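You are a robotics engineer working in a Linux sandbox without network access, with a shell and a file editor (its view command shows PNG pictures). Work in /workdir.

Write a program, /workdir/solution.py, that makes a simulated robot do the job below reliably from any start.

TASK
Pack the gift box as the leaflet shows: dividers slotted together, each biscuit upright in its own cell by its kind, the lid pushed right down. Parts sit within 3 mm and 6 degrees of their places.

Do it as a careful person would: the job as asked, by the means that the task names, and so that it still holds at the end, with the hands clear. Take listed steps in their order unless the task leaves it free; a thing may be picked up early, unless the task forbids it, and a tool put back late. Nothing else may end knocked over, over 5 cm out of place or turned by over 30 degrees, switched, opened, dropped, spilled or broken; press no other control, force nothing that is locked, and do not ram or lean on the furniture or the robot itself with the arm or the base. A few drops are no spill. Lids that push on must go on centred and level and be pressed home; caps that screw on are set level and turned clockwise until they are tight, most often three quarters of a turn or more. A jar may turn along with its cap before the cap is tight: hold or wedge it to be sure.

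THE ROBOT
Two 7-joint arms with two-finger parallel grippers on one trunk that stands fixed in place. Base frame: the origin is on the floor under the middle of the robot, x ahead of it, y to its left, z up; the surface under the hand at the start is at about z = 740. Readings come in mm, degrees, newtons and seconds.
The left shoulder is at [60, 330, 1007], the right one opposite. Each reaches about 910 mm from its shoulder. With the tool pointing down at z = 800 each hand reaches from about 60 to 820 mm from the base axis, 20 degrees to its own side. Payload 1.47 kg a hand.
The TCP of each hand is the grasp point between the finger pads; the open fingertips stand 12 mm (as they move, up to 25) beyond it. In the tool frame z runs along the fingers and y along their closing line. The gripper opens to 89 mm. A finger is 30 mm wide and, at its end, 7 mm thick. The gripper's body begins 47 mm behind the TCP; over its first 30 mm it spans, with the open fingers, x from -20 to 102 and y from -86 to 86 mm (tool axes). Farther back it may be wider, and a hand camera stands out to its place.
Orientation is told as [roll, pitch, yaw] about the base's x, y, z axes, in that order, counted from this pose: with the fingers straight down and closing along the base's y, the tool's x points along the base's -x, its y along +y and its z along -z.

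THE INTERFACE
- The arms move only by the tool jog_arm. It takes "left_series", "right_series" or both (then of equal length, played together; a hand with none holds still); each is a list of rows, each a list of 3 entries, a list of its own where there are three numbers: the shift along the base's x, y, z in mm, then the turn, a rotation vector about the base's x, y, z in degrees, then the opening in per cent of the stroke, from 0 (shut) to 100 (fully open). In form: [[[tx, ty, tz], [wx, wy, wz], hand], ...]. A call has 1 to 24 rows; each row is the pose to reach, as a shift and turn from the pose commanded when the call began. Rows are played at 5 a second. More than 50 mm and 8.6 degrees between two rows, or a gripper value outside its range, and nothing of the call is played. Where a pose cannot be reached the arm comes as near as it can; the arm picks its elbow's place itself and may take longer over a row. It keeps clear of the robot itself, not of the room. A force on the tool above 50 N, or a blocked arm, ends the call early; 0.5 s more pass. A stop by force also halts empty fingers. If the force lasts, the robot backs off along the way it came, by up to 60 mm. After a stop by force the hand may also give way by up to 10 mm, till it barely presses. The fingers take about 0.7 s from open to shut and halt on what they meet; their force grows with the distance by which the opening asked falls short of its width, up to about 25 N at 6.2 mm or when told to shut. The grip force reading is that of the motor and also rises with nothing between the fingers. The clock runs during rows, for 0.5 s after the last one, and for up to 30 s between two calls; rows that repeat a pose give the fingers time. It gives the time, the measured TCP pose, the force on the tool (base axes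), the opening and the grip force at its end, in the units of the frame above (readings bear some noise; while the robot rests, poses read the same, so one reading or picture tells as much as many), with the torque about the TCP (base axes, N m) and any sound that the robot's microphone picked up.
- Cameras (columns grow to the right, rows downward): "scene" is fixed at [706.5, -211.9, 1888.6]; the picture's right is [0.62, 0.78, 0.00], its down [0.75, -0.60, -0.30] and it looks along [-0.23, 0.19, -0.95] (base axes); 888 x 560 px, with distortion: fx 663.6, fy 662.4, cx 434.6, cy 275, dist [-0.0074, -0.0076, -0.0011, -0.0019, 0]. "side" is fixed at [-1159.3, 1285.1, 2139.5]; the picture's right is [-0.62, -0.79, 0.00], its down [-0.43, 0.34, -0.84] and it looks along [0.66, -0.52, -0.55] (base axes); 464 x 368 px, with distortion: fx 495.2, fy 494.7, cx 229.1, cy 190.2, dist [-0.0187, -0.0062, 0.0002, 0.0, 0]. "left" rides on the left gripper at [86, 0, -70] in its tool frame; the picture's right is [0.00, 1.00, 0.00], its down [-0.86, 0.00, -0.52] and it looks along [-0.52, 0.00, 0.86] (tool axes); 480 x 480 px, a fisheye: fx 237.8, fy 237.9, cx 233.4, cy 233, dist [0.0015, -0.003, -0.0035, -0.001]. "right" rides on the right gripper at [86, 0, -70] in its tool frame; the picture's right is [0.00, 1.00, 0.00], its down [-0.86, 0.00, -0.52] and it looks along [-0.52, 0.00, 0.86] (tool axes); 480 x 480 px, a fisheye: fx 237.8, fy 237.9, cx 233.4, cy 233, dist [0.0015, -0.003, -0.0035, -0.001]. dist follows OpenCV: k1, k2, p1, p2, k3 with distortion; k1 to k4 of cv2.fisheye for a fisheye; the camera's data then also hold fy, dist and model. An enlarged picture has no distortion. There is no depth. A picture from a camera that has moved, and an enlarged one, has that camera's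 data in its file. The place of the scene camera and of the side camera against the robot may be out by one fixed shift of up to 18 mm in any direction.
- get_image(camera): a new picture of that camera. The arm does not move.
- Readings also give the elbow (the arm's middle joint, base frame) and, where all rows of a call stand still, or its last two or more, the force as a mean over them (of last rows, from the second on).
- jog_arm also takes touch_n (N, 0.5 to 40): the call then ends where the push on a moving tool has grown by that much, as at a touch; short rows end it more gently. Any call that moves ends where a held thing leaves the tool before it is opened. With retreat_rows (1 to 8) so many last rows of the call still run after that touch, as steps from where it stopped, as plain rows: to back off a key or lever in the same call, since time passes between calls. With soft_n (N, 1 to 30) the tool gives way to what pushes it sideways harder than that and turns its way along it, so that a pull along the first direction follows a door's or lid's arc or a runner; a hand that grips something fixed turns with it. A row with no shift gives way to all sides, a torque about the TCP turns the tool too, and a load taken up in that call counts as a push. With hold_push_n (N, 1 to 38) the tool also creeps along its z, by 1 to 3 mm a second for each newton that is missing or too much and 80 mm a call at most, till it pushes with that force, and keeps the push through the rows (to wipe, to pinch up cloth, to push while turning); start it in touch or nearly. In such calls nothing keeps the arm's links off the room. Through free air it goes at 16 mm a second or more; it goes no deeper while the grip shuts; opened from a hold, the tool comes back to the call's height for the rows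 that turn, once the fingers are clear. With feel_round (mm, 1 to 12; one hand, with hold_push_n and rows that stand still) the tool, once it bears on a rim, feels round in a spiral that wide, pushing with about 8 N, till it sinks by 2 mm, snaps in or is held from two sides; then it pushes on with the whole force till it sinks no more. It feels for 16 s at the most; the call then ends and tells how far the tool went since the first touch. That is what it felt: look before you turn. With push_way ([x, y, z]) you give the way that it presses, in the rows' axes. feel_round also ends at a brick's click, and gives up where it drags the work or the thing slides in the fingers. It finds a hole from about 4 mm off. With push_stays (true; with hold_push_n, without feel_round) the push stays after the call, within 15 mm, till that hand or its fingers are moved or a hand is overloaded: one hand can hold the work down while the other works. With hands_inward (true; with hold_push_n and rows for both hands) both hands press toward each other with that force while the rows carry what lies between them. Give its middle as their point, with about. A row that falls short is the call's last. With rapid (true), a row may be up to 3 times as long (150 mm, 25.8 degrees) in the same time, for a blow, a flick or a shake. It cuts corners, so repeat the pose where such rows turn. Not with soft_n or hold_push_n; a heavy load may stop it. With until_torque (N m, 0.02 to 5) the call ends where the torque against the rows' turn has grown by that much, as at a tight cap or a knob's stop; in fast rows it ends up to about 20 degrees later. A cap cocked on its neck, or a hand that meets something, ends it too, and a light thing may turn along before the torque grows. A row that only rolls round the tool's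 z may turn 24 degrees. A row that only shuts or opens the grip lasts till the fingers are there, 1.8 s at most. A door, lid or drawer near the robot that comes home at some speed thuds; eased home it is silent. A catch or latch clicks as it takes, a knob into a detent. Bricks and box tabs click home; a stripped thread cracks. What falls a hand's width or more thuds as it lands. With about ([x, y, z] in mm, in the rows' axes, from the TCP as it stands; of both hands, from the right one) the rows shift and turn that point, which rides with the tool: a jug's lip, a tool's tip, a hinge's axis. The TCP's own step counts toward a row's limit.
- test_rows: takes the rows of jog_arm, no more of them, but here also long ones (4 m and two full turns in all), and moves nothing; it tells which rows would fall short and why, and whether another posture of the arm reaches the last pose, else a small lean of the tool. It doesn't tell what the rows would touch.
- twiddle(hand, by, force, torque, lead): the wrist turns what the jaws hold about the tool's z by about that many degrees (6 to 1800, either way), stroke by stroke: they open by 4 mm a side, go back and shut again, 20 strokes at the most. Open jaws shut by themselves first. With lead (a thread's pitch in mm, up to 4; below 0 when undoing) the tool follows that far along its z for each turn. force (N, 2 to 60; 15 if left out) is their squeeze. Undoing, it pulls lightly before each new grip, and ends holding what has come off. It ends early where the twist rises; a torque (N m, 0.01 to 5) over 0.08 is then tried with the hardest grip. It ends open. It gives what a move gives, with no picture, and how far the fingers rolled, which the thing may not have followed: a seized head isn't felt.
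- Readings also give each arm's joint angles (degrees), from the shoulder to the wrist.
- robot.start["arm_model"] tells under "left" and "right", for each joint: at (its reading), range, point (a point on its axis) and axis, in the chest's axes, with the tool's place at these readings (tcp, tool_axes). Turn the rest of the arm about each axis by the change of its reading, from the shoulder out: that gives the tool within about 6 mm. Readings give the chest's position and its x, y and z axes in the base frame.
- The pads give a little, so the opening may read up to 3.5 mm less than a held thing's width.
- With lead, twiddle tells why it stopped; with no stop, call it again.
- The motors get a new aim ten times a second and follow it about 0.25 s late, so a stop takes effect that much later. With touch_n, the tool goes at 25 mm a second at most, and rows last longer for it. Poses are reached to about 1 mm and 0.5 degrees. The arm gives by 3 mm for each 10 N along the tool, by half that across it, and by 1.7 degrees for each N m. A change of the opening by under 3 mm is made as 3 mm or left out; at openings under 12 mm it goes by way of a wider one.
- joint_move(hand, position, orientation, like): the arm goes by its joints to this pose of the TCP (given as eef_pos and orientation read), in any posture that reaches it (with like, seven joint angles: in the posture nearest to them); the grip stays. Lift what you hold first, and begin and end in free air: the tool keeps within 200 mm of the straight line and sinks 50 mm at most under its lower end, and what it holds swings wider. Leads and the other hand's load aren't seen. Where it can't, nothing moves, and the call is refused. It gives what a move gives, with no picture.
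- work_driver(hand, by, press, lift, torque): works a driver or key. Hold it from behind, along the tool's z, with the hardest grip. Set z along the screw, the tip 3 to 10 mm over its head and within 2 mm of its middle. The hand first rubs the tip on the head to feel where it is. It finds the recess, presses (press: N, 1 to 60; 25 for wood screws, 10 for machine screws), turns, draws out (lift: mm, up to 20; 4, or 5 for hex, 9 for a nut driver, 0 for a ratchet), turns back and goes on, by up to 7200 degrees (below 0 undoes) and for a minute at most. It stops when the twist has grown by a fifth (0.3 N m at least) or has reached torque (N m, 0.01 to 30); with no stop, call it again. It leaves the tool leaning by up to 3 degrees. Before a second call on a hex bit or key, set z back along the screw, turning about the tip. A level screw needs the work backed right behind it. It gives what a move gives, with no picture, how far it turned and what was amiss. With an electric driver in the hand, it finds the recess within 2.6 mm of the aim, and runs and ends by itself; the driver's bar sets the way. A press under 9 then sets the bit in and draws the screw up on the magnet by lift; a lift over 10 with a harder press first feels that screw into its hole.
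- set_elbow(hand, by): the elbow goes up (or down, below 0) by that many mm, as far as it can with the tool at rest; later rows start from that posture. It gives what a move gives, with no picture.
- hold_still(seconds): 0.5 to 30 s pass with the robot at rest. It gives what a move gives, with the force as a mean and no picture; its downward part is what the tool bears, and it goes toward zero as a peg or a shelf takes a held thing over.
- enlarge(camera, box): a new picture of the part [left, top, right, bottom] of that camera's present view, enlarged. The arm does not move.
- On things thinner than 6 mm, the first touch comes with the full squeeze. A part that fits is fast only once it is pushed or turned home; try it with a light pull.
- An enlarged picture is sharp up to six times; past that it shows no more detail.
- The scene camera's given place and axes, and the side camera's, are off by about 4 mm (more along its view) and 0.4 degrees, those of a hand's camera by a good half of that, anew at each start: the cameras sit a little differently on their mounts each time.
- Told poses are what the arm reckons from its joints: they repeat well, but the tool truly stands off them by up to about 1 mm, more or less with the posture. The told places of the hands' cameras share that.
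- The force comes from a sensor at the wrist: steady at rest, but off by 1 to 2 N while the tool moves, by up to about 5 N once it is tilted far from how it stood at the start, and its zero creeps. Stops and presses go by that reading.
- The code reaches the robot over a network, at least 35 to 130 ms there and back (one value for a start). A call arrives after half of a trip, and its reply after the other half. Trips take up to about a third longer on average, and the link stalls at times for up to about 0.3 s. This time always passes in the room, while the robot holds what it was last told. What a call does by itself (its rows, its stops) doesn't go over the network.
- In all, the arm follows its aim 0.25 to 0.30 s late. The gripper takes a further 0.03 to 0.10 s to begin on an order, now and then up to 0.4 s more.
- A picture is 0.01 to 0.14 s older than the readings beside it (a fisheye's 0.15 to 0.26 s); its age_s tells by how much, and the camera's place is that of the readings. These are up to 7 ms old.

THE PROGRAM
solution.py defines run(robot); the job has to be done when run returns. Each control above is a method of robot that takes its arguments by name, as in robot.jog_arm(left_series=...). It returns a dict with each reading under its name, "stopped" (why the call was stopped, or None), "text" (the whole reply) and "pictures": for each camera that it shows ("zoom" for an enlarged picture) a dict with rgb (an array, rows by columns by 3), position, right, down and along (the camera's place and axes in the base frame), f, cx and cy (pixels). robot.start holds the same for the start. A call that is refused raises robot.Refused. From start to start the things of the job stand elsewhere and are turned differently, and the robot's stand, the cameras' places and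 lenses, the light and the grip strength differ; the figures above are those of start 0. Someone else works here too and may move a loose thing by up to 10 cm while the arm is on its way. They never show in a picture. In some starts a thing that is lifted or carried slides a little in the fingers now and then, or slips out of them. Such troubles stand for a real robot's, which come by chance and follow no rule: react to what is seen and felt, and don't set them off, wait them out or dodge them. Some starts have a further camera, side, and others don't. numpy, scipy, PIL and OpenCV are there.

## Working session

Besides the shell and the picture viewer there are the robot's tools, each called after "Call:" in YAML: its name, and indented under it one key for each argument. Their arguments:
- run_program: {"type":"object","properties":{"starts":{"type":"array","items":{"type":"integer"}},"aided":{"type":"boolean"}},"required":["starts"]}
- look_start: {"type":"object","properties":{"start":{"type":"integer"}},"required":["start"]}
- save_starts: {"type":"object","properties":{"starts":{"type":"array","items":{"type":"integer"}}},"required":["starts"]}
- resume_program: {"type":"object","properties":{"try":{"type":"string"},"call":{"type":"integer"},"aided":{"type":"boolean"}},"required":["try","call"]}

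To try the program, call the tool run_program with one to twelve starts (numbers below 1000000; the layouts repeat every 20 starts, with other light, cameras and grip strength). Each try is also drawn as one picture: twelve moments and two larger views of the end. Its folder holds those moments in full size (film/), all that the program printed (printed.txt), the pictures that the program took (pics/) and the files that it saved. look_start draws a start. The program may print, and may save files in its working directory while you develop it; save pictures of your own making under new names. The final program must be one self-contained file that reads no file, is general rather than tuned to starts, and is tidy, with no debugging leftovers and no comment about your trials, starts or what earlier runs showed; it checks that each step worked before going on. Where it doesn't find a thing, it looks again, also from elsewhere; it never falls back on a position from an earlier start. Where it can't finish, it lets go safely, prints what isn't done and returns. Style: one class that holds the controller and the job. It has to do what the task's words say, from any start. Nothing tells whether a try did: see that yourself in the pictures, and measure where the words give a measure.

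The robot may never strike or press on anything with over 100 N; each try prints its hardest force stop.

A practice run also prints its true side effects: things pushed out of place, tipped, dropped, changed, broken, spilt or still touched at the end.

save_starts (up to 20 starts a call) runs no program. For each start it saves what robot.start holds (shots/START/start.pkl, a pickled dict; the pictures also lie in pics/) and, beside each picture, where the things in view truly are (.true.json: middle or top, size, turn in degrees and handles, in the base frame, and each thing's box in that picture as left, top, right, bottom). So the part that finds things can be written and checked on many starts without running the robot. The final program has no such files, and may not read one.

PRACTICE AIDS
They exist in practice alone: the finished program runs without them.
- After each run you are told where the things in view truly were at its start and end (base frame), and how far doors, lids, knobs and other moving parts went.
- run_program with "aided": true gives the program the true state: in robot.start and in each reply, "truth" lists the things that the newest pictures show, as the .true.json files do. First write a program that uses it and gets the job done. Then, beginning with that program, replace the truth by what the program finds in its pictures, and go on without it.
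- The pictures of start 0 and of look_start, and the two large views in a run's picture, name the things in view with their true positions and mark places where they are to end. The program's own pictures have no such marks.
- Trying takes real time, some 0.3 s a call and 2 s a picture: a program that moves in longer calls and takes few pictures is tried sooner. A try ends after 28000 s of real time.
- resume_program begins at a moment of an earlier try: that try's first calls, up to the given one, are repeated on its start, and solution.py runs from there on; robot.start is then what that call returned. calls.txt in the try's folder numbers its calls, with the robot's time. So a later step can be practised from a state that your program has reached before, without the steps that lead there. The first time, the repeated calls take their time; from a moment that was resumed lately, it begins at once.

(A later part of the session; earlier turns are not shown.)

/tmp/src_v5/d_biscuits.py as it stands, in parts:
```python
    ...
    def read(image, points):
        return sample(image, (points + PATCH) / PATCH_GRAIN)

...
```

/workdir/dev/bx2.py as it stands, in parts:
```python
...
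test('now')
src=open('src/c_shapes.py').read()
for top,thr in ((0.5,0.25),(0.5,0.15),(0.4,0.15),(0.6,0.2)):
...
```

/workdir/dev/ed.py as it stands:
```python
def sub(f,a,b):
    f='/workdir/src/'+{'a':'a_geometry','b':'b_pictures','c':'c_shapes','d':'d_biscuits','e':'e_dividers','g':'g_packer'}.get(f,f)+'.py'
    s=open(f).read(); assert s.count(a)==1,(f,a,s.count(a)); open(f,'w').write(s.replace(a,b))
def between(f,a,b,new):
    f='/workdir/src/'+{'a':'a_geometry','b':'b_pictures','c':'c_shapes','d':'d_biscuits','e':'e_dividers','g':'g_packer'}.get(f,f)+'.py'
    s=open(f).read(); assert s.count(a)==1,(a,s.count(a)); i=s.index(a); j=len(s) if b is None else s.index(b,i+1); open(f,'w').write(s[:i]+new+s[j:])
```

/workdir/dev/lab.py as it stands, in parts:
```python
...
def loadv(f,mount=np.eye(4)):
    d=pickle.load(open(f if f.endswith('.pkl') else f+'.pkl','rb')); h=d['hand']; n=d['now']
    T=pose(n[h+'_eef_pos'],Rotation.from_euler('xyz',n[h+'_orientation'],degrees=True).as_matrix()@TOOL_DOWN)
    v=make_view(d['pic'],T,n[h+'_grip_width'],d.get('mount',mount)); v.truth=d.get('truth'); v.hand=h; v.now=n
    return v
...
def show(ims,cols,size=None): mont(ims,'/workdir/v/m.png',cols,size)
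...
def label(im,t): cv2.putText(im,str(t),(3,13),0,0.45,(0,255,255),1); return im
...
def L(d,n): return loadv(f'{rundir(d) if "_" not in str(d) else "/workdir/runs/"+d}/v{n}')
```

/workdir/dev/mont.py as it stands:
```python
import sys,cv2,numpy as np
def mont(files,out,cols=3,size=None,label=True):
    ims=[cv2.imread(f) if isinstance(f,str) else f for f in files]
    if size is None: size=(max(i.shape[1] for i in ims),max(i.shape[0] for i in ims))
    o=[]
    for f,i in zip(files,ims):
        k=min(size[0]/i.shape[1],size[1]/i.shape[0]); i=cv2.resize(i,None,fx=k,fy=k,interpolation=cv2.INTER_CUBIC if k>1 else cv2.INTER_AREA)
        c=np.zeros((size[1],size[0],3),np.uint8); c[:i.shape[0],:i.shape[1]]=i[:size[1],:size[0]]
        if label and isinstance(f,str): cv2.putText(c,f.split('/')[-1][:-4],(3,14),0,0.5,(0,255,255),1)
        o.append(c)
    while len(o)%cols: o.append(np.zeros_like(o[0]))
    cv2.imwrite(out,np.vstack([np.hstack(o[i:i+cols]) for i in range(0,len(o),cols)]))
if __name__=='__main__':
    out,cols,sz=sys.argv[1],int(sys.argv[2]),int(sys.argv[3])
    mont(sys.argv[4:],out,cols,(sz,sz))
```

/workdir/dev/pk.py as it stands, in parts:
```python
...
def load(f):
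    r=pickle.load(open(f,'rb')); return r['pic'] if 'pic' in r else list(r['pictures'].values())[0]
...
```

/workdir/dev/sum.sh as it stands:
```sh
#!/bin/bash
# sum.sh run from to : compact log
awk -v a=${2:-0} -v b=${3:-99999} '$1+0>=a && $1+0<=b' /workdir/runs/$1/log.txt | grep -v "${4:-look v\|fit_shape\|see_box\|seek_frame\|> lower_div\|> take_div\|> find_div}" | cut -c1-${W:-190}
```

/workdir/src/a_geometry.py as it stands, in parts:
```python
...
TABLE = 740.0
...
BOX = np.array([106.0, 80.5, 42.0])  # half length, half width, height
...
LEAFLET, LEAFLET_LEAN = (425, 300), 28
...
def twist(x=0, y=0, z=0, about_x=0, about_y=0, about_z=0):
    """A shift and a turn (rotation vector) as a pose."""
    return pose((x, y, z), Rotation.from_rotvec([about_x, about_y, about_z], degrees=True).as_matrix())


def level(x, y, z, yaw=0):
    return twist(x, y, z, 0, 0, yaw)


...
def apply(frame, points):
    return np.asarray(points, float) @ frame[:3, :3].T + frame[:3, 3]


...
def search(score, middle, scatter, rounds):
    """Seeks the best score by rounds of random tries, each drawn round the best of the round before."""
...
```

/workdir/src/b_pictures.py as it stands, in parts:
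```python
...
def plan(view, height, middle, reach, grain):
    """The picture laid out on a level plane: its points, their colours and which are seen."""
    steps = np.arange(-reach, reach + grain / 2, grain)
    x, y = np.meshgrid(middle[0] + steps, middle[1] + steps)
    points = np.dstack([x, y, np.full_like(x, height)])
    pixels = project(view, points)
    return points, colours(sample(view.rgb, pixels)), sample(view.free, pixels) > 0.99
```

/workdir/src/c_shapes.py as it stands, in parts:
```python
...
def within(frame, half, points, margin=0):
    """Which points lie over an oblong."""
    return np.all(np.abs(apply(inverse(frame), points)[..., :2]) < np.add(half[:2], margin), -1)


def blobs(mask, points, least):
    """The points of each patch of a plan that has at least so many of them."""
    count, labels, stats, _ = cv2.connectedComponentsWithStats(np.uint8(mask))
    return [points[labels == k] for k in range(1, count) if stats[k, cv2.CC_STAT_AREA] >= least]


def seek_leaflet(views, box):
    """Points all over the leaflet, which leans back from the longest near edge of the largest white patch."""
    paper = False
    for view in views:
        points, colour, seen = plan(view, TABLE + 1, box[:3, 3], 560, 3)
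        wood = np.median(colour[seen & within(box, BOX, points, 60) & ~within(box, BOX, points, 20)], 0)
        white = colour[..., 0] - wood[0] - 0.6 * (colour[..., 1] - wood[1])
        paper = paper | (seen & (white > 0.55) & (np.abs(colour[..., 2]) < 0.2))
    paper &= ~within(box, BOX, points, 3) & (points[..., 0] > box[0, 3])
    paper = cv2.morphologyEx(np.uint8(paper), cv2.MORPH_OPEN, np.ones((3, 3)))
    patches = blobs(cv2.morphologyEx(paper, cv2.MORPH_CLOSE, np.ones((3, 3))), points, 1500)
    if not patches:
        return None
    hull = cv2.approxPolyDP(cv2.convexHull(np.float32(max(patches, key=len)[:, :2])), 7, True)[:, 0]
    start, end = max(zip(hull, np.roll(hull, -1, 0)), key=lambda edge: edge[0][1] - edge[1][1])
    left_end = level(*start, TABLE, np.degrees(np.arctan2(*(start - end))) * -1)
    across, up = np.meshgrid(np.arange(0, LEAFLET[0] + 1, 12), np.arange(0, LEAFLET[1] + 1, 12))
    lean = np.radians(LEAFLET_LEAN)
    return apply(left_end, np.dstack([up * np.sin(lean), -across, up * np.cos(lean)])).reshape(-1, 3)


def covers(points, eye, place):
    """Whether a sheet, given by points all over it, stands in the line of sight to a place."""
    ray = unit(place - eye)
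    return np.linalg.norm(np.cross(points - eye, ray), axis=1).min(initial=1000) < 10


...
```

```bash
cd /workdir && grep "look v5[4-9]\|look v6[0-3]" runs/027_start152/log.txt | cut -c1-220; cat dev/s2.py; python3 dev/s2.py 4 027_start152:55,56,57,58,59,61,62,63
```

```text
 293.4   look v54 call 180 left T(469.4 326.5 1060.4|90.0 t0.2) w 88.9 J3 -49
 299.3   look v55 call 183 left T(415.9 357.3 845.5|100.7 t0.2) w 58.1 J3 -7
 301.3   look v56 call 185 left T(593.4 390.4 844.6|100.6 t0.2) w 58.1 J3 -8
 302.9   look v57 call 187 left T(504.8 374.3 834.9|100.6 t0.1) w 58.1 J3 -8
 315.5   look v58 call 195 left T(407.2 -39.3 835.7|-6.5 t0.1) w 41.4 J3 21 HELD chocolate [-1.8 -0.5 22.7] yaw -6.5 tilt 10 F 5.7
 322.7   look v59 call 201 left T(542.9 -3.5 930.4|-6.5 t0.3) w 46.7 J3 16
 326.2   look v60 call 203 left T(493.2 59.5 929.1|83.4 t0.2) w 46.7 J3 7
 328.4   look v61 call 205 left T(321.6 -10.8 850.7|70.4 t0.1) w 57.8 J3 17
 330.3   look v62 call 207 left T(492.6 -70.7 851.2|70.5 t0.1) w 57.8 J3 10
 331.9   look v63 call 209 left T(405.9 -42.2 841.6|70.5 t0.2) w 57.8 J3 13
exec(open('/workdir/dev/lab.py').read())
ims=[]
for a in sys.argv[2:]:
    d,ns=a.split(':')
    for n in ns.split(','):
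        v=loadv(f'{rundir(d) if "_" not in d else "/workdir/runs/"+d}/v{n}'); ims.append(label(bgr(v)[:370],d+':'+n))
show(ims,int(sys.argv[1]))
```

View /workdir/v/m.png

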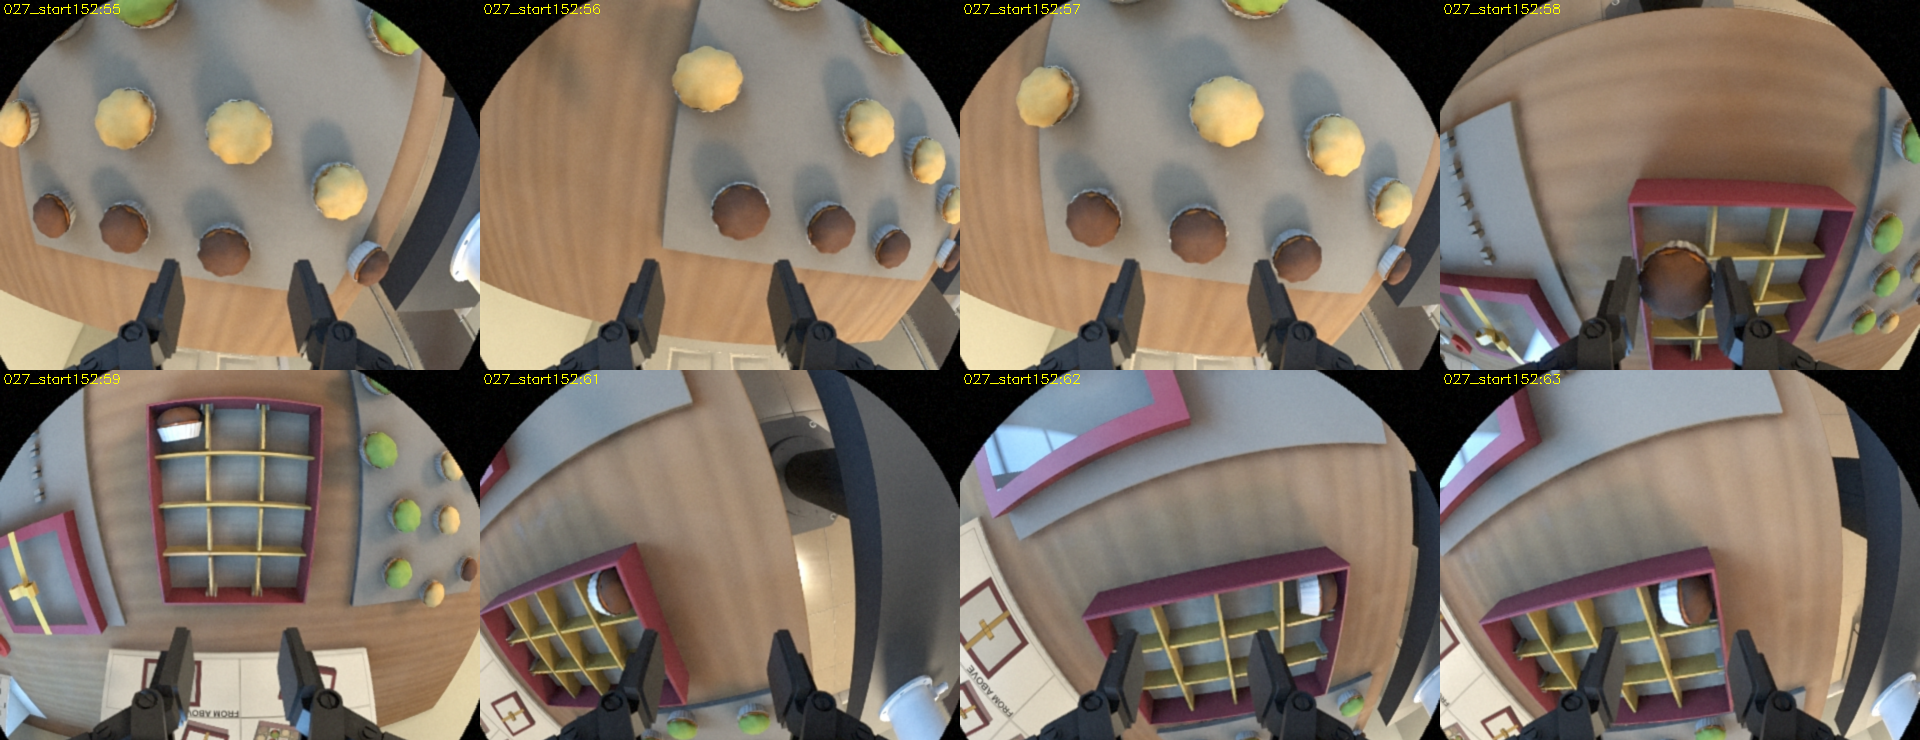

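```bash
cd /workdir && cat > dev/ts.py <<'EOF'
exec(open('/workdir/dev/lab.py').read())
import re,os
rows=[]
for r in sorted(glob.glob('/workdir/runs/02[0-9]_*')):
    if not os.path.exists(r+'/log.txt'): continue
    for l in open(r+'/log.txt'):
        m=re.search(r'size_up_biscuit \[v(\d+) v(\d+) v(\d+)\] (\w+) \[(.*?)\] = B\(\w+ \[(.*?)\] t(\d+) s([\d.]+)',l)
        if not m: continue
        d=pickle.load(open(f'{r}/v{m[3]}.pkl','rb'))
        p=np.array(m[6].split(),float)
        T=[t for t in d['truth'] or [] if 'biscuit' in t['name'] or t['name'][:4] in('choc','vani','pist')]
        if not T: continue
        t=min(T,key=lambda t:np.linalg.norm(t['centre']-p))
        if np.linalg.norm(t['centre']-p)>15: continue
        rows.append((r.split('/')[-1],[int(m[k]) for k in (1,2,3)],m[4],np.array(m[5].split(),float),p,int(m[7]),float(m[8]),np.array(t['centre']),t['tilt']))
pickle.dump(rows,open('/tmp/ts.pkl','wb'))
print(len(rows))
for r in rows:
    if r[5]>0 or r[8]>2: print(r[0],r[1][0],r[2],r[4],'est',r[5],r[6],'true',r[7],r[8])
EOF
python3 dev/ts.py | awk '{print}' | cut -c1-140 | grep -v "est [789][0-9] \|est 1[0-9][0-9] " | head -80
```

```text
204
024_start120 43 chocolate [505.2 445.7 766.5] est 10 0.73 true [505. 445. 766.] 0
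024_start120 67 chocolate [336.6 473.  766.7] est 12 0.65 true [336. 472. 766.] 0
024_start120 87 vanilla [532.5 204.  762.2] est 0 0.69 true [533. 202. 761.] 19
024_start121 132 None [508.  189.1 792.1] est 36 0.71 true [507. 188. 792.] 43
024_start122 61 chocolate [285.4 471.9 762.5] est 39 0.7 true [285. 474. 762.] 29
024_start123 72 chocolate [452.8  53.7 757.8] est 48 0.55 true [453.  52. 756.] 0
024_start123 115 None [489.3 -34.5 785. ] est 6 0.81 true [490. -34. 784.] 0
024_start130 123 pistachio [703.7 136.  761.4] est 24 0.91 true [705. 135. 761.] 22
024_start132 61 chocolate [284.1 375.9 761.8] est 33 0.69 true [281. 377. 761.] 23
024_start137 62 chocolate [401.1 386.4 762.8] est 28 0.79 true [401. 386. 762.] 27
024_start137 110 pistachio [351.7  83.8 762.8] est 31 0.99 true [352.  83. 762.] 28
027_start149 126 pistachio [440.6 241.5 762.9] est 0 0.93 true [442. 243. 762.] 27
027_start150 139 pistachio [704.3 136.4 760.3] est 27 0.95 true [705. 136. 761.] 22
027_start152 55 chocolate [504.4 373.7 767.1] est 10 0.62 true [503. 375. 766.] 0
027_start159 114 pistachio [348.7 236.3 762.8] est 30 0.98 true [347. 237. 762.] 24
```

```bash
cd /workdir && W=200 dev/sum.sh 027_start149 300 520 "look v\|fit_shape\|see_box\|seek_frame\|seated_b\|seek_bis\|lift_elbow\|< fetch\|> fetch\|> measure\|< measure\|find_bis" | head -70
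```

```text
 301.1   size_up_biscuit [v52 v53 v54] chocolate [522.1 475.3 764. ] = B(chocolate [523.  475.8 766.1] t0 s0.40)
 301.1 > take_biscuit left B(chocolate [523.  475.8 766.1] t0 s0.40) T(523.0 475.8 787.1|110.6 t0.0) 58
 307.9   call 190 left [523.4, 475.8, 786.9] [0.1, 0.0, 110.5] F [0.1, -0.2, 0.8] M [0.03, 0.02, -0.02] w 57.5 
 317.8 < take_biscuit = None
 321.8 > clear_box left v50
 323.3   seek_change v50 v56 = None
 323.3 < clear_box = None
 325.5   size_up_biscuit [v57] chocolate [571.3 443.3 768. ] = B(chocolate [576.1 445.  757.1] t0 s0.55)
 333.5   size_up_biscuit [v58 v59 v60] chocolate [574.1 441.2 764. ] = B(chocolate [575.  442.  766.4] t0 s0.78)
 333.5 > take_biscuit left B(chocolate [575.  442.  766.4] t0 s0.78) T(575.0 442.0 787.4|90.6 t0.0) 58
 336.6   call 213 left [574.7, 441.7, 787.4] [-0.2, -0.1, 90.4] F [-0.2, -0.2, 0.7] M [0.02, -0.02, -0.02] w 57.5 
 342.1 < take_biscuit = T(-0.3 0.0 21.1|0.0 t0.1)
 342.1 > place_biscuit left [76.50 51] T(-0.3 0.0 21.1|0.0 t0.1)
 345.7   call 220 left [525.2, 162.2, 807.4] [0.1, -0.2, 87.9] F [0.1, -0.4, 0.6] M [0.07, 0.01, -0.02] w 41.2 
 349.8 < place_biscuit = None
 353.9   size_up_biscuit [v63] chocolate [429.  483.1 768. ] = B(chocolate [428.2 489.6 752.4] t0 s0.60)
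 360.5   size_up_biscuit [v64 v65 v66] chocolate [429.5 482.  764. ] = B(chocolate [430.  481.4 766.5] t0 s0.72)
 360.5 > take_biscuit left B(chocolate [430.  481.4 766.5] t0 s0.72) T(430.0 481.4 787.5|120.6 t0.0) 58
 363.9   call 235 left [429.9, 480.6, 787.3] [-0.1, 0.4, 120.5] F [-0.1, -0.7, 0.5] M [0.1, 0.0, -0.02] w 58.5 
 369.5 < take_biscuit = T(-0.9 0.0 20.9|0.0 t0.4)
 369.5 > place_biscuit left [76.50 -51] T(-0.9 0.0 20.9|0.0 t0.4)
 373.4   call 242 left [626.6, 157.8, 808.0] [-0.1, 0.3, 87.4] F [-0.3, -0.5, 0.5] M [0.07, -0.03, -0.01] w 40.8 
 377.5 < place_biscuit = None
 381.6   size_up_biscuit [v69] chocolate [671.  469.9 768. ] = B(chocolate [677.4 472.1 758.2] t0 s0.48)
 389.2   size_up_biscuit [v70 v71 v72] chocolate [674.1 468.6 764. ] = B(chocolate [675.  469.3 766.6] t0 s0.74)
 389.2 > take_biscuit left B(chocolate [675.  469.3 766.6] t0 s0.74) T(675.0 469.3 787.6|100.6 t0.0) 58
 392.4   call 257 left [675.5, 469.3, 787.6] [-0.1, -0.2, 100.6] F [0.2, -0.5, 0.7] M [0.08, 0.03, -0.01] w 58.5 
 397.9 < take_biscuit = T(-0.0 0.0 21.2|0.0 t0.2)
 397.9 > place_biscuit left [-76.50 51] T(-0.0 0.0 21.2|0.0 t0.2)
 402.3   call 264 left [518.3, 9.9, 807.7] [0.0, -0.1, 87.5] F [0.0, -0.6, 0.5] M [0.09, 0.01, -0.02] w 41.2 
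 406.5 < place_biscuit = None
 410.7   size_up_biscuit [v75] chocolate [811.2 175.2 768. ] = B(chocolate [829.9 173.1 759.7] t131 s0.60)
 419.6   size_up_biscuit [v76 v77 v78] chocolate [825.7 173.9 764. ] = B(chocolate [833.2 167.1 782.5] t139 s0.53)
 419.6 > take_biscuit left B(chocolate [833.2 167.1 782.5] t139 s0.53) T(825.8 172.0 801.6|65.3 t24.8) 58
 429.6   call 280 left [819.5, 176.3, 820.2] [-24.6, 3.4, 64.6] F [-0.1, -0.9, 0.6] M [0.13, 0.04, 0.02] w 58.5 stopped in row 3 (left hand): the force on the tool changed by as much as was asked; the
 431.6 < take_biscuit = None
 434.9 > clear_box left v74
 436.4   seek_change v74 v80 = None
 436.4 < clear_box = None
 438.9   size_up_biscuit [v81] chocolate [826.  177.3 768. ] = B(chocolate [845.1 174.  759.9] t134 s0.57)
 438.9   size_up_biscuit [v81] chocolate [838.  203.3 768. ] = B(chocolate [849.9 218.2 779.6] t143 s0.47)
 450.9   size_up_biscuit [v82 v83 v84] chocolate [867.1 217.  764. ] = B(chocolate [868.1 212.2 783.9] t110 s0.36)
 450.9 > take_biscuit left B(chocolate [868.1 212.2 783.9] t110 s0.36) T(868.5 223.3 796.8|86.4 t40.7) 58
 450.9   call 295 left [857.0, 215.9, 832.9] [-0.1, -25.3, 25.3] F [0.0, -0.7, 0.4] M [0.09, 0.03, 0.02] w 58.5  left hand out of reach, approached as far as the arm can: row 2 (row 2: the arm is stre
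 457.5   call 296 left [855.6, 216.3, 868.5] [-0.3, -25.4, 25.2] F [-0.2, -0.5, 1.4] M [0.03, 0.08, 0.01] w 58.5  left hand out of reach, approached as far as the arm can: row 2 (row 2: the arm is str
 459.6   call 298 left [855.4, 215.8, 868.9] [-0.2, -25.3, 25.2] F [-0.3, -0.6, 1.0] M [0.05, 0.05, 0.01] w 58.5  left hand out of reach, approached as far as the arm can: row 1 (row 1: the arm is str
 460.4   call 299 left [853.5, 216.8, 888.8] [-0.2, -25.3, 25.2] F [-0.2, -0.5, 1.0] M [0.05, 0.05, -0.01] w 58.5  left hand out of reach, approached as far as the arm can: row 2 (row 2: the arm is st
 462.6   call 301 left [852.3, 217.0, 888.1] [-0.1, -25.1, 25.2] F [-0.3, -0.9, 1.1] M [0.08, 0.05, 0.01] w 58.5  left hand out of reach, approached as far as the arm can: row 1 (row 1: the arm is str
 463.6   call 302 left [850.9, 217.0, 909.4] [-0.2, -25.3, 25.2] F [-0.1, -0.8, 1.0] M [0.07, 0.07, 0.02] w 58.5  left hand out of reach, approached as far as the arm can: row 2 (row 2: the arm is str
 467.2 < take_biscuit = None
 470.4 > clear_box left v74
 471.7   seek_change v74 v86 = None
 471.7 < clear_box = None
 475.5   size_up_biscuit [v87] chocolate [849.2 178.2 768. ] = B(chocolate [868.3 176.6 758.8] t135 s0.52)
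 485.4   size_up_biscuit [v88 v89 v90] chocolate [862.7 177.6 764. ] = B(chocolate [872.1 176.5 772.9] t111 s0.41)
 485.4 > take_biscuit left B(chocolate [872.1 176.5 772.9] t111 s0.41) T(883.2 178.1 785.7|9.2 t41.3) 58
 485.4   call 318 left [861.2, 183.7, 829.7] [0.1, 31.6, 130.4] F [-0.4, -1.2, 0.3] M [0.18, -0.01, 0.07] w 58.5  left hand out of reach, approached as far as the arm can: row 4 (row 4: the arm is str
 494.9   call 319 left [858.9, 182.9, 879.0] [0.1, 31.7, 130.4] F [-0.5, -1.0, 0.8] M [0.16, 0.0, 0.06] w 58.5  left hand out of reach, approached as far as the arm can: row 3 (row 3: the arm is stret
 498.2   call 321 left [858.8, 183.0, 878.2] [0.2, 31.7, 130.2] F [-0.6, -1.0, 0.5] M [0.13, -0.02, 0.08] w 58.5  left hand out of reach, approached as far as the arm can: row 1 (row 1: the arm is str
 499.1   call 322 left [856.4, 182.8, 912.8] [-0.4, 31.8, 129.9] F [-0.7, -1.2, 0.6] M [0.17, -0.03, 0.09] w 58.5  left hand out of reach, approached as far as the arm can: row 3 (row 3: the arm is st
 502.7   call 324 left [856.0, 182.7, 912.4] [-0.5, 31.8, 129.4] F [-0.5, -1.1, 0.5] M [0.15, -0.01, 0.05] w 58.5  left hand out of reach, approached as far as the arm can: row 1 (row 1: the arm is st
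 506.9 < take_biscuit = None
 509.7 > clear_box left v74
 511.1   seek_change v74 v92 = None
 511.1 < clear_box = None
 513.4   size_up_biscuit [v93] None [224.6 168.5 768. ] = None
 517.9   size_up_biscuit [v94] chocolate [596.9 506.4 768. ] = B(chocolate [592.1 522.3 747.7] t0 s0.51)
```

```bash
cd /workdir && python3 dev/s2.py 4 027_start149:51,52,54,57,75,76,78,94; python3 - <<'EOF'
import pickle,numpy as np
d=pickle.load(open('/workdir/runs/027_start149/v75.pkl','rb')); L=d['leaflet']; print(L.shape, L[0], L[35], L[-1], d['box'][:3,3])
for n in (51,54,57,75,94):
    d=pickle.load(open(f'/workdir/runs/027_start149/v{n}.pkl','rb')); print(n,[(t['name'][:6],t['centre'],t['tilt']) for t in d['truth'] if t['name'].startswith('choc')])
EOF
```

```text
(936, 3) [ 785.76391602 -117.13775635  740.        ] [1179.16257283 -264.23465237  740.        ] [1228.48957972 -132.31359365 1004.88427786] [571.65073797  83.58477464 740.        ]
51 [('chocol', [431.0, 482.0, 766.0], 0), ('chocol', [524.0, 476.0, 766.0], 0), ('chocol', [595.0, 515.0, 766.0], 0)]
54 [('chocol', [431.0, 482.0, 766.0], 0), ('chocol', [576.0, 442.0, 766.0], 0), ('chocol', [595.0, 515.0, 766.0], 0)]
57 [('chocol', [431.0, 482.0, 766.0], 0), ('chocol', [576.0, 442.0, 766.0], 0), ('chocol', [595.0, 515.0, 766.0], 0)]
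75 [('chocol', [626.0, 158.0, 760.0], 0), ('chocol', [526.0, 163.0, 760.0], 0), ('chocol', [595.0, 515.0, 766.0], 0)]
94 [('chocol', [626.0, 158.0, 760.0], 0), ('chocol', [526.0, 163.0, 760.0], 0), ('chocol', [595.0, 515.0, 766.0], 0)]
```

View /workdir/v/m.png

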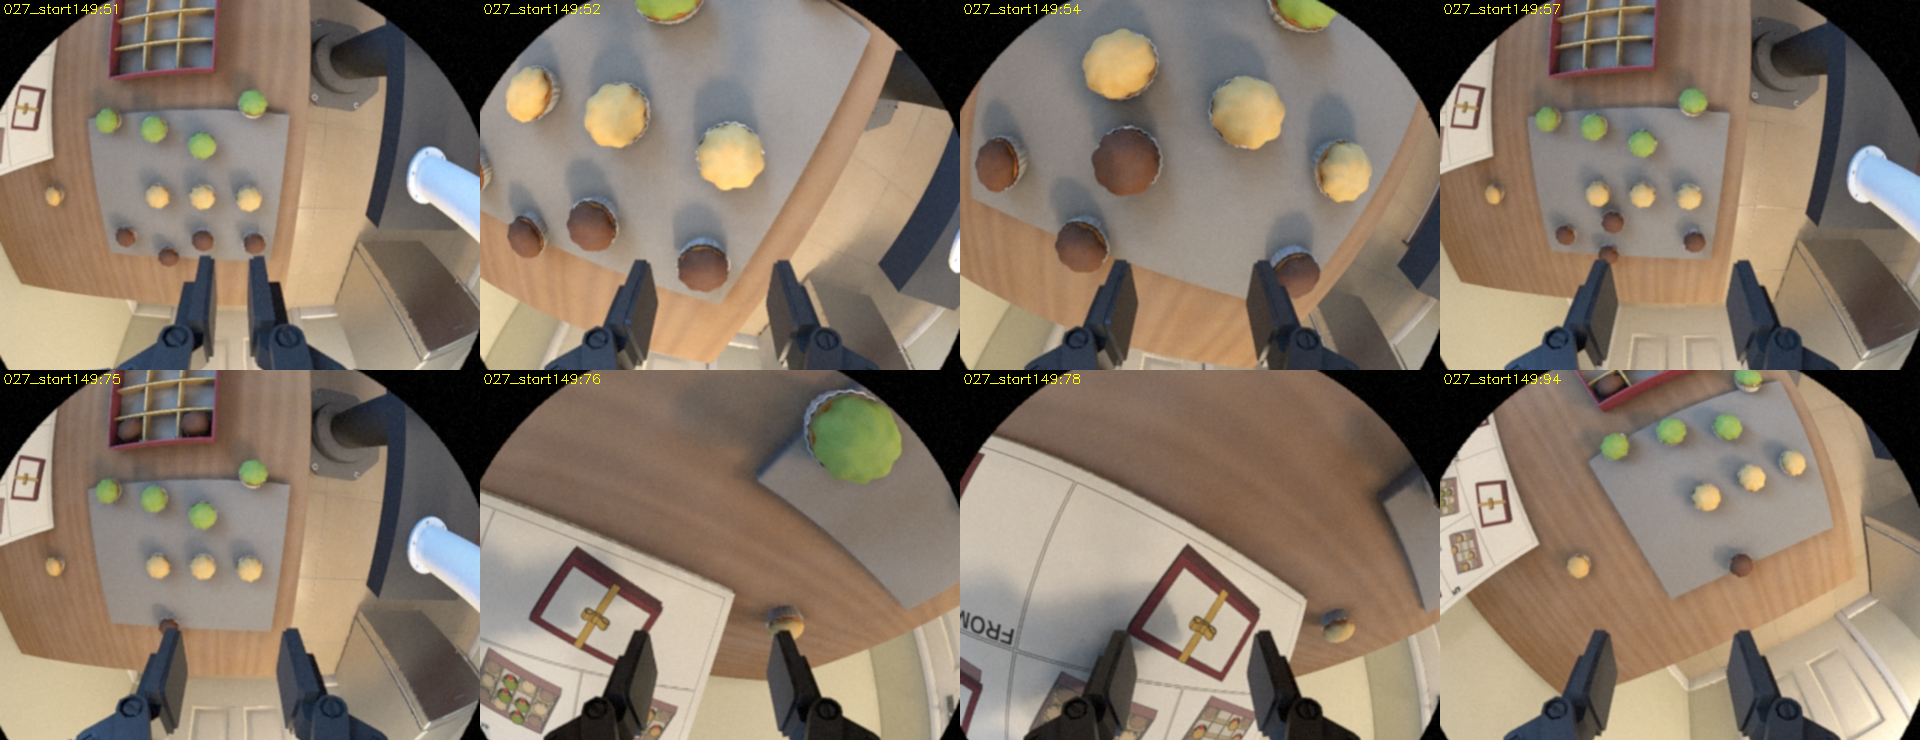

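```bash
cd /workdir && cat > dev/lf.py <<'EOF'
exec(open('/workdir/dev/lab.py').read())
import os
rows=[]
for r in sorted(glob.glob('/workdir/runs/0[12][0-9]_*')):
    if not os.path.exists(r+'/v5.pkl'): continue
    d=pickle.load(open(r+'/v5.pkl','rb'))
    if 'leaflet' not in d: continue
    L_=d['leaflet']; s=int(r.split('start')[1])
    rows.append((s%20,r.split('/')[-1],'none' if not len(L_) else '%s %s'%(L_[0][:2].round(),L_[35][:2].round()),d['box'][:2,3].round()))
for r in sorted(rows,key=lambda r:r[:2]): print(*r)
EOF
python3 dev/lf.py; python3 dev/s2.py 4 027_start149:1,2
```

```text
Traceback (most recent call last):
  File "/workdir/dev/lf.py", line 9, in <module>
    rows.append((s%20,r.split('/')[-1],'none' if not len(L_) else '%s %s'%(L_[0][:2].round(),L_[35][:2].round()),d['box'][:2,3].round()))
                                                                                                                 ~~~~~~~~^^^^^^
TypeError: 'NoneType' object is not subscriptable
```

View /workdir/v/m.png

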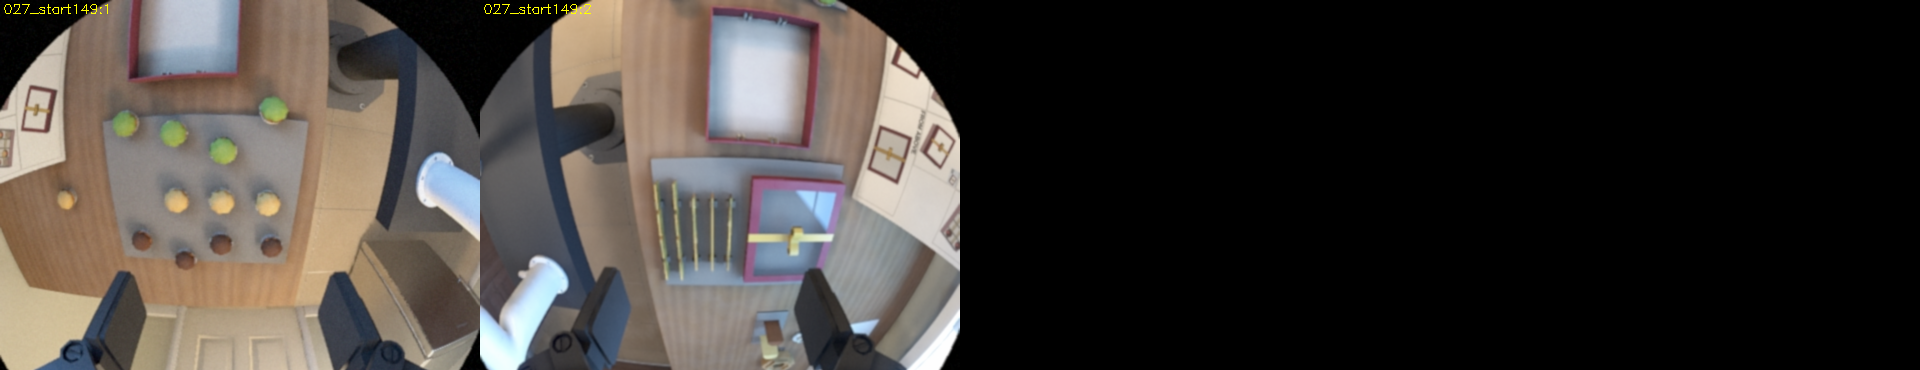

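```bash
cd /workdir && sed -i "s/if 'leaflet' not in d: continue/if 'leaflet' not in d or d['box'] is None: continue/" dev/lf.py && python3 dev/lf.py | awk '{printf "%s | ", $0; if (NR%2==0) print ""}'
```

```text
0 023_start100 [712. 301.] [ 688. -118.] [528.  60.] | 0 024_start120 [712. 299.] [ 689. -120.] [531.  61.] | 
1 023_start101 [688. 271.] [ 540. -121.] [474. 105.] | 1 024_start121 [692. 273.] [ 542. -120.] [475. 107.] | 
2 023_start102 [676. 312.] [ 731. -105.] [474.  95.] | 2 024_start122 [677. 310.] [ 725. -107.] [472.  90.] | 
2 027_start142 [672. 311.] [ 724. -106.] [476.  94.] | 3 023_start103 [672. 190.] [ 616. -226.] [482. -48.] | 
3 024_start123 [666. 185.] [ 611. -232.] [482. -50.] | 4 023_start104 [731. 239.] [ 664. -176.] [454.  58.] | 
4 024_start124 [730. 238.] [ 665. -177.] [453.  54.] | 5 023_start105 [713. 240.] [ 695. -180.] [511.  50.] | 
5 027_start145 [716. 235.] [ 692. -184.] [511.  45.] | 6 023_start106 [ 730. -102.] [1126. -242.] [504.  32.] | 
6 024_start126 [735. 313.] [ 712. -106.] [503.  30.] | 7 023_start107 [684. 231.] [ 693. -188.] [506.  14.] | 
7 027_start147 [686. 252.] [ 689. -168.] [505.  17.] | 8 023_start108 [633. 293.] [ 612. -127.] [431.  91.] | 
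8 024_start128 [635. 294.] [ 602. -125.] [430.  89.] | 9 023_start109 [831. 298.] [ 779. -119.] [572.  84.] | 
9 027_start149 [ 786. -117.] [1179. -264.] [572.  86.] | 10 023_start110 [795. 158.] [ 762. -260.] [578.   1.] | 
10 024_start130 [790. 157.] [ 763. -262.] [579.  -3.] | 10 027_start150 [794. 157.] [ 761. -261.] [580.   0.] | 
11 023_start111 [679. 232.] [ 689. -188.] [534.  15.] | 11 027_start151 [675. 234.] [ 675. -186.] [533.  17.] | 
12 024_start132 [725. 188.] [ 683. -230.] [484.   1.] | 12 027_start152 [726. 194.] [ 685. -224.] [488.   7.] | 
13 027_start153 [643. 239.] [ 623. -181.] [423.  58.] | 14 027_start154 [740. 236.] [ 725. -184.] [553. 106.] | 
15 024_start135 [692. 169.] [ 707. -251.] [535. -21.] | 15 027_start155 [694. 171.] [ 709. -249.] [537. -19.] | 
16 024_start136 [714. 250.] [ 720. -170.] [539.  48.] | 17 024_start137 [681. 131.] [ 663. -288.] [482. -56.] | 
18 027_start158 [703. 176.] [ 742. -243.] [477. -29.] | 19 027_start159 [668. 251.] [ 742. -163.] [502. 106.] | 
```

```bash
cd /workdir && cat > dev/lf2.py <<'EOF'
exec(open('/workdir/dev/lab.py').read())
import os
ims=[]
for r in sorted(glob.glob('/workdir/runs/02[347]_*'),key=lambda r:int(r.split('start')[1])%20):
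    d=pickle.load(open(r+'/v3.pkl','rb')); box=d['box']
    views=[loadv(f'{r}/v{n}') for n in (1,2)]
    paper=False; im=0
    for k,view in enumerate(views):
        points, colour, seen = plan(view, TABLE + 1, box[:3, 3], 560, 3)
        wood = np.median(colour[seen & within(box, BOX, points, 60) & ~within(box, BOX, points, 20)], 0)
        white = colour[..., 0] - wood[0] - 0.6 * (colour[..., 1] - wood[1])
        p=(seen & (white > 0.55) & (np.abs(colour[..., 2]) < 0.2))
        im=im+p[...,None]*np.array([(0,0,255),(0,255,0)][k])+seen[...,None]*np.array((60,0,0))
    im=np.uint8(im.clip(0,255)).copy()
    Lf=seek_leaflet(views,box)
    q=lambda p: tuple(np.int32((p[:2]-points[0,0,:2])/3))
    if Lf is not None: cv2.line(im,q(Lf[0]),q(Lf[35]),(255,255,255),2)
    ims.append(label(im[20:-20,180:].copy(),r.split('start')[1]))
show(ims,10)
EOF
python3 dev/lf2.py
```

```text
(no output)
```

View /workdir/v/m.png

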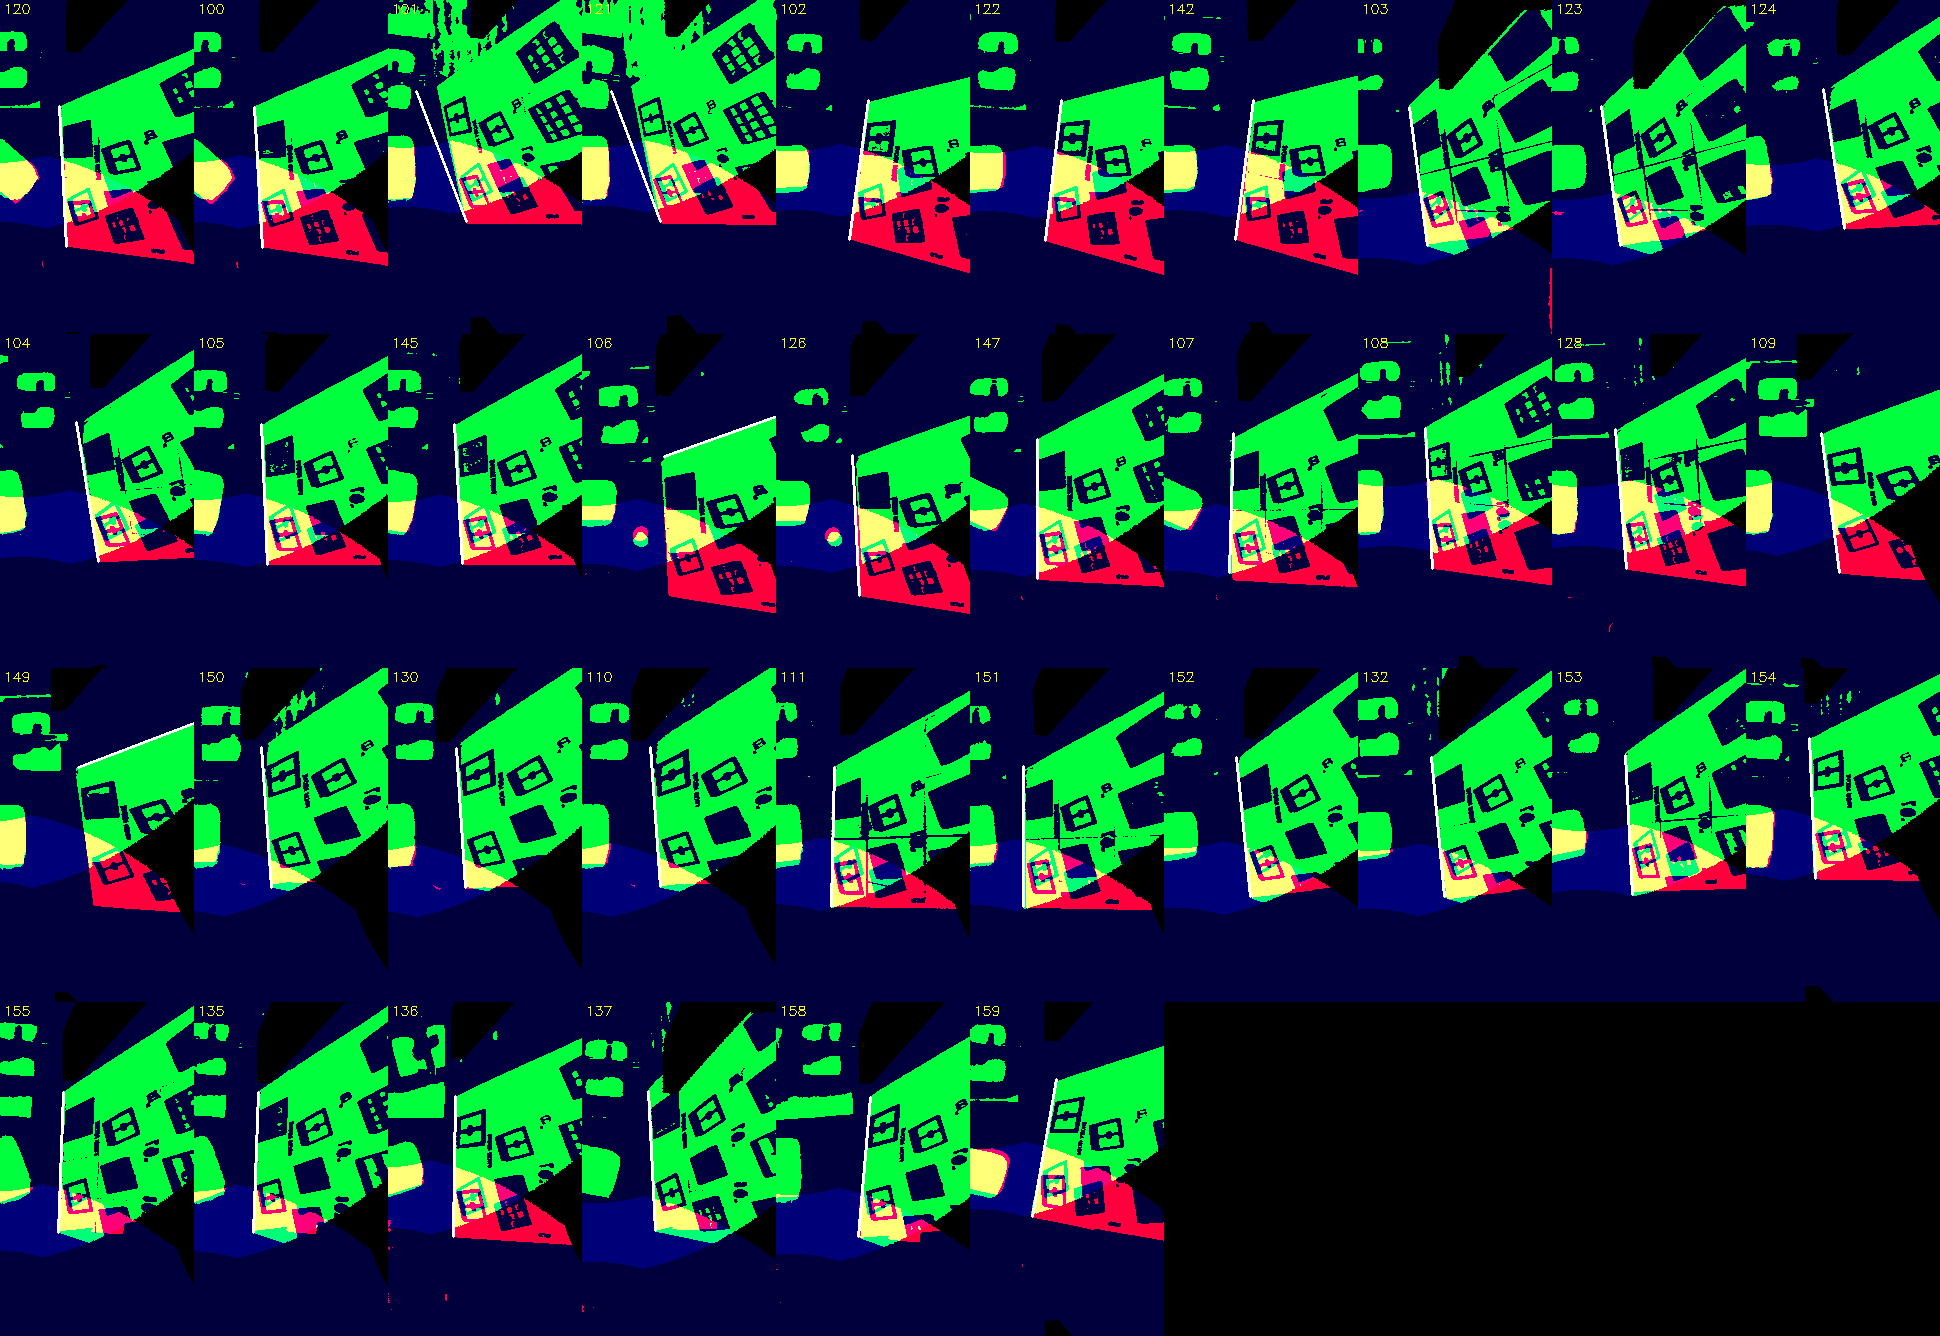

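```bash
cd /workdir && cp -r src /tmp/src_v6 && python3 - <<'EOF'
exec(open('dev/ed.py').read())
s=open('src/c_shapes.py').read()
a=s.index('def blobs('); b=s.index('def covers(')
s=s[:a]+'''def seek_leaflet(views, box):
    """Points all over the leaflet, which leans back from a white edge as long as it is wide. None if there's none."""
    paper = False
    for view in views:
        points, colour, seen = plan(view, TABLE + 1, box[:3, 3], 560, 3)
        wood = np.median(colour[seen & within(box, BOX, points, 60) & ~within(box, BOX, points, 20)], 0)
        white = colour[..., 0] - wood[0] - 0.6 * (colour[..., 1] - wood[1])
        paper = paper | (seen & (white > 0.55) & (np.abs(colour[..., 2]) < 0.2) & ~within(box, BOX, points, 3))
    x, y = np.meshgrid(*[np.arange(-75, 76) * 3] * 2)
    edges = []
    for yaw in range(-40, 41, 2):
        local = apply(level(0, 0, 0, -yaw), np.dstack([x, y, 0 * x]))
        step = np.sign(local[..., 0]) * np.exp(-np.abs(local[..., 0]) / 12) * (np.abs(local[..., 1]) < LEAFLET[0] / 2)
        score = cv2.filter2D(np.float32(paper), -1, step / step.clip(0).sum(), borderType=cv2.BORDER_CONSTANT)
        _, best, _, (column, row) = cv2.minMaxLoc(score * (points[..., 0] > box[0, 3] + 90))
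        edges.append((best, *points[row, column, :2], yaw))
    best, x, y, yaw = max(edges)
    across, up = np.meshgrid(np.linspace(-0.5, 0.5, 36) * LEAFLET[0], np.linspace(0, LEAFLET[1], 26))
    sheet = apply(level(x, y, TABLE, yaw) @ twist(about_y=LEAFLET_LEAN), np.dstack([0 * up, across, up]))
    return sheet.reshape(-1, 3) if best > 0.3 else None


'''+s[b:]
open('src/c_shapes.py','w').write(s)
EOF
grep -n "blobs" src/*; sed -i 's/return sheet.reshape(-1, 3) if best > 0.3 else None/&/' src/c_shapes.py
python3 - <<'EOF'
s=open('/workdir/dev/lf2.py').read()
s=s.replace("import os\n","import os\nsrc=open('/workdir/src/c_shapes.py').read().replace('    return sheet.reshape','    print(round(best,2),end=\" \")\\n    return sheet.reshape'); exec(src)\n",1)
open('/workdir/dev/lf2.py','w').write(s)
EOF
time python3 dev/lf2.py
```

```text
0.74 0.71 0.84 0.82 0.81 0.76 0.8 0.56 0.57 0.64 0.64 0.76 0.75 0.71 0.68 0.8 0.73 0.78 0.77 0.78 0.78 0.68 0.71 0.69 0.61 0.75 0.64 0.77 0.69 0.8 0.7 0.67 0.83 0.76 0.66 0.74 
real	1m0.690s
user	1m0.538s
sys	0m0.833s
```

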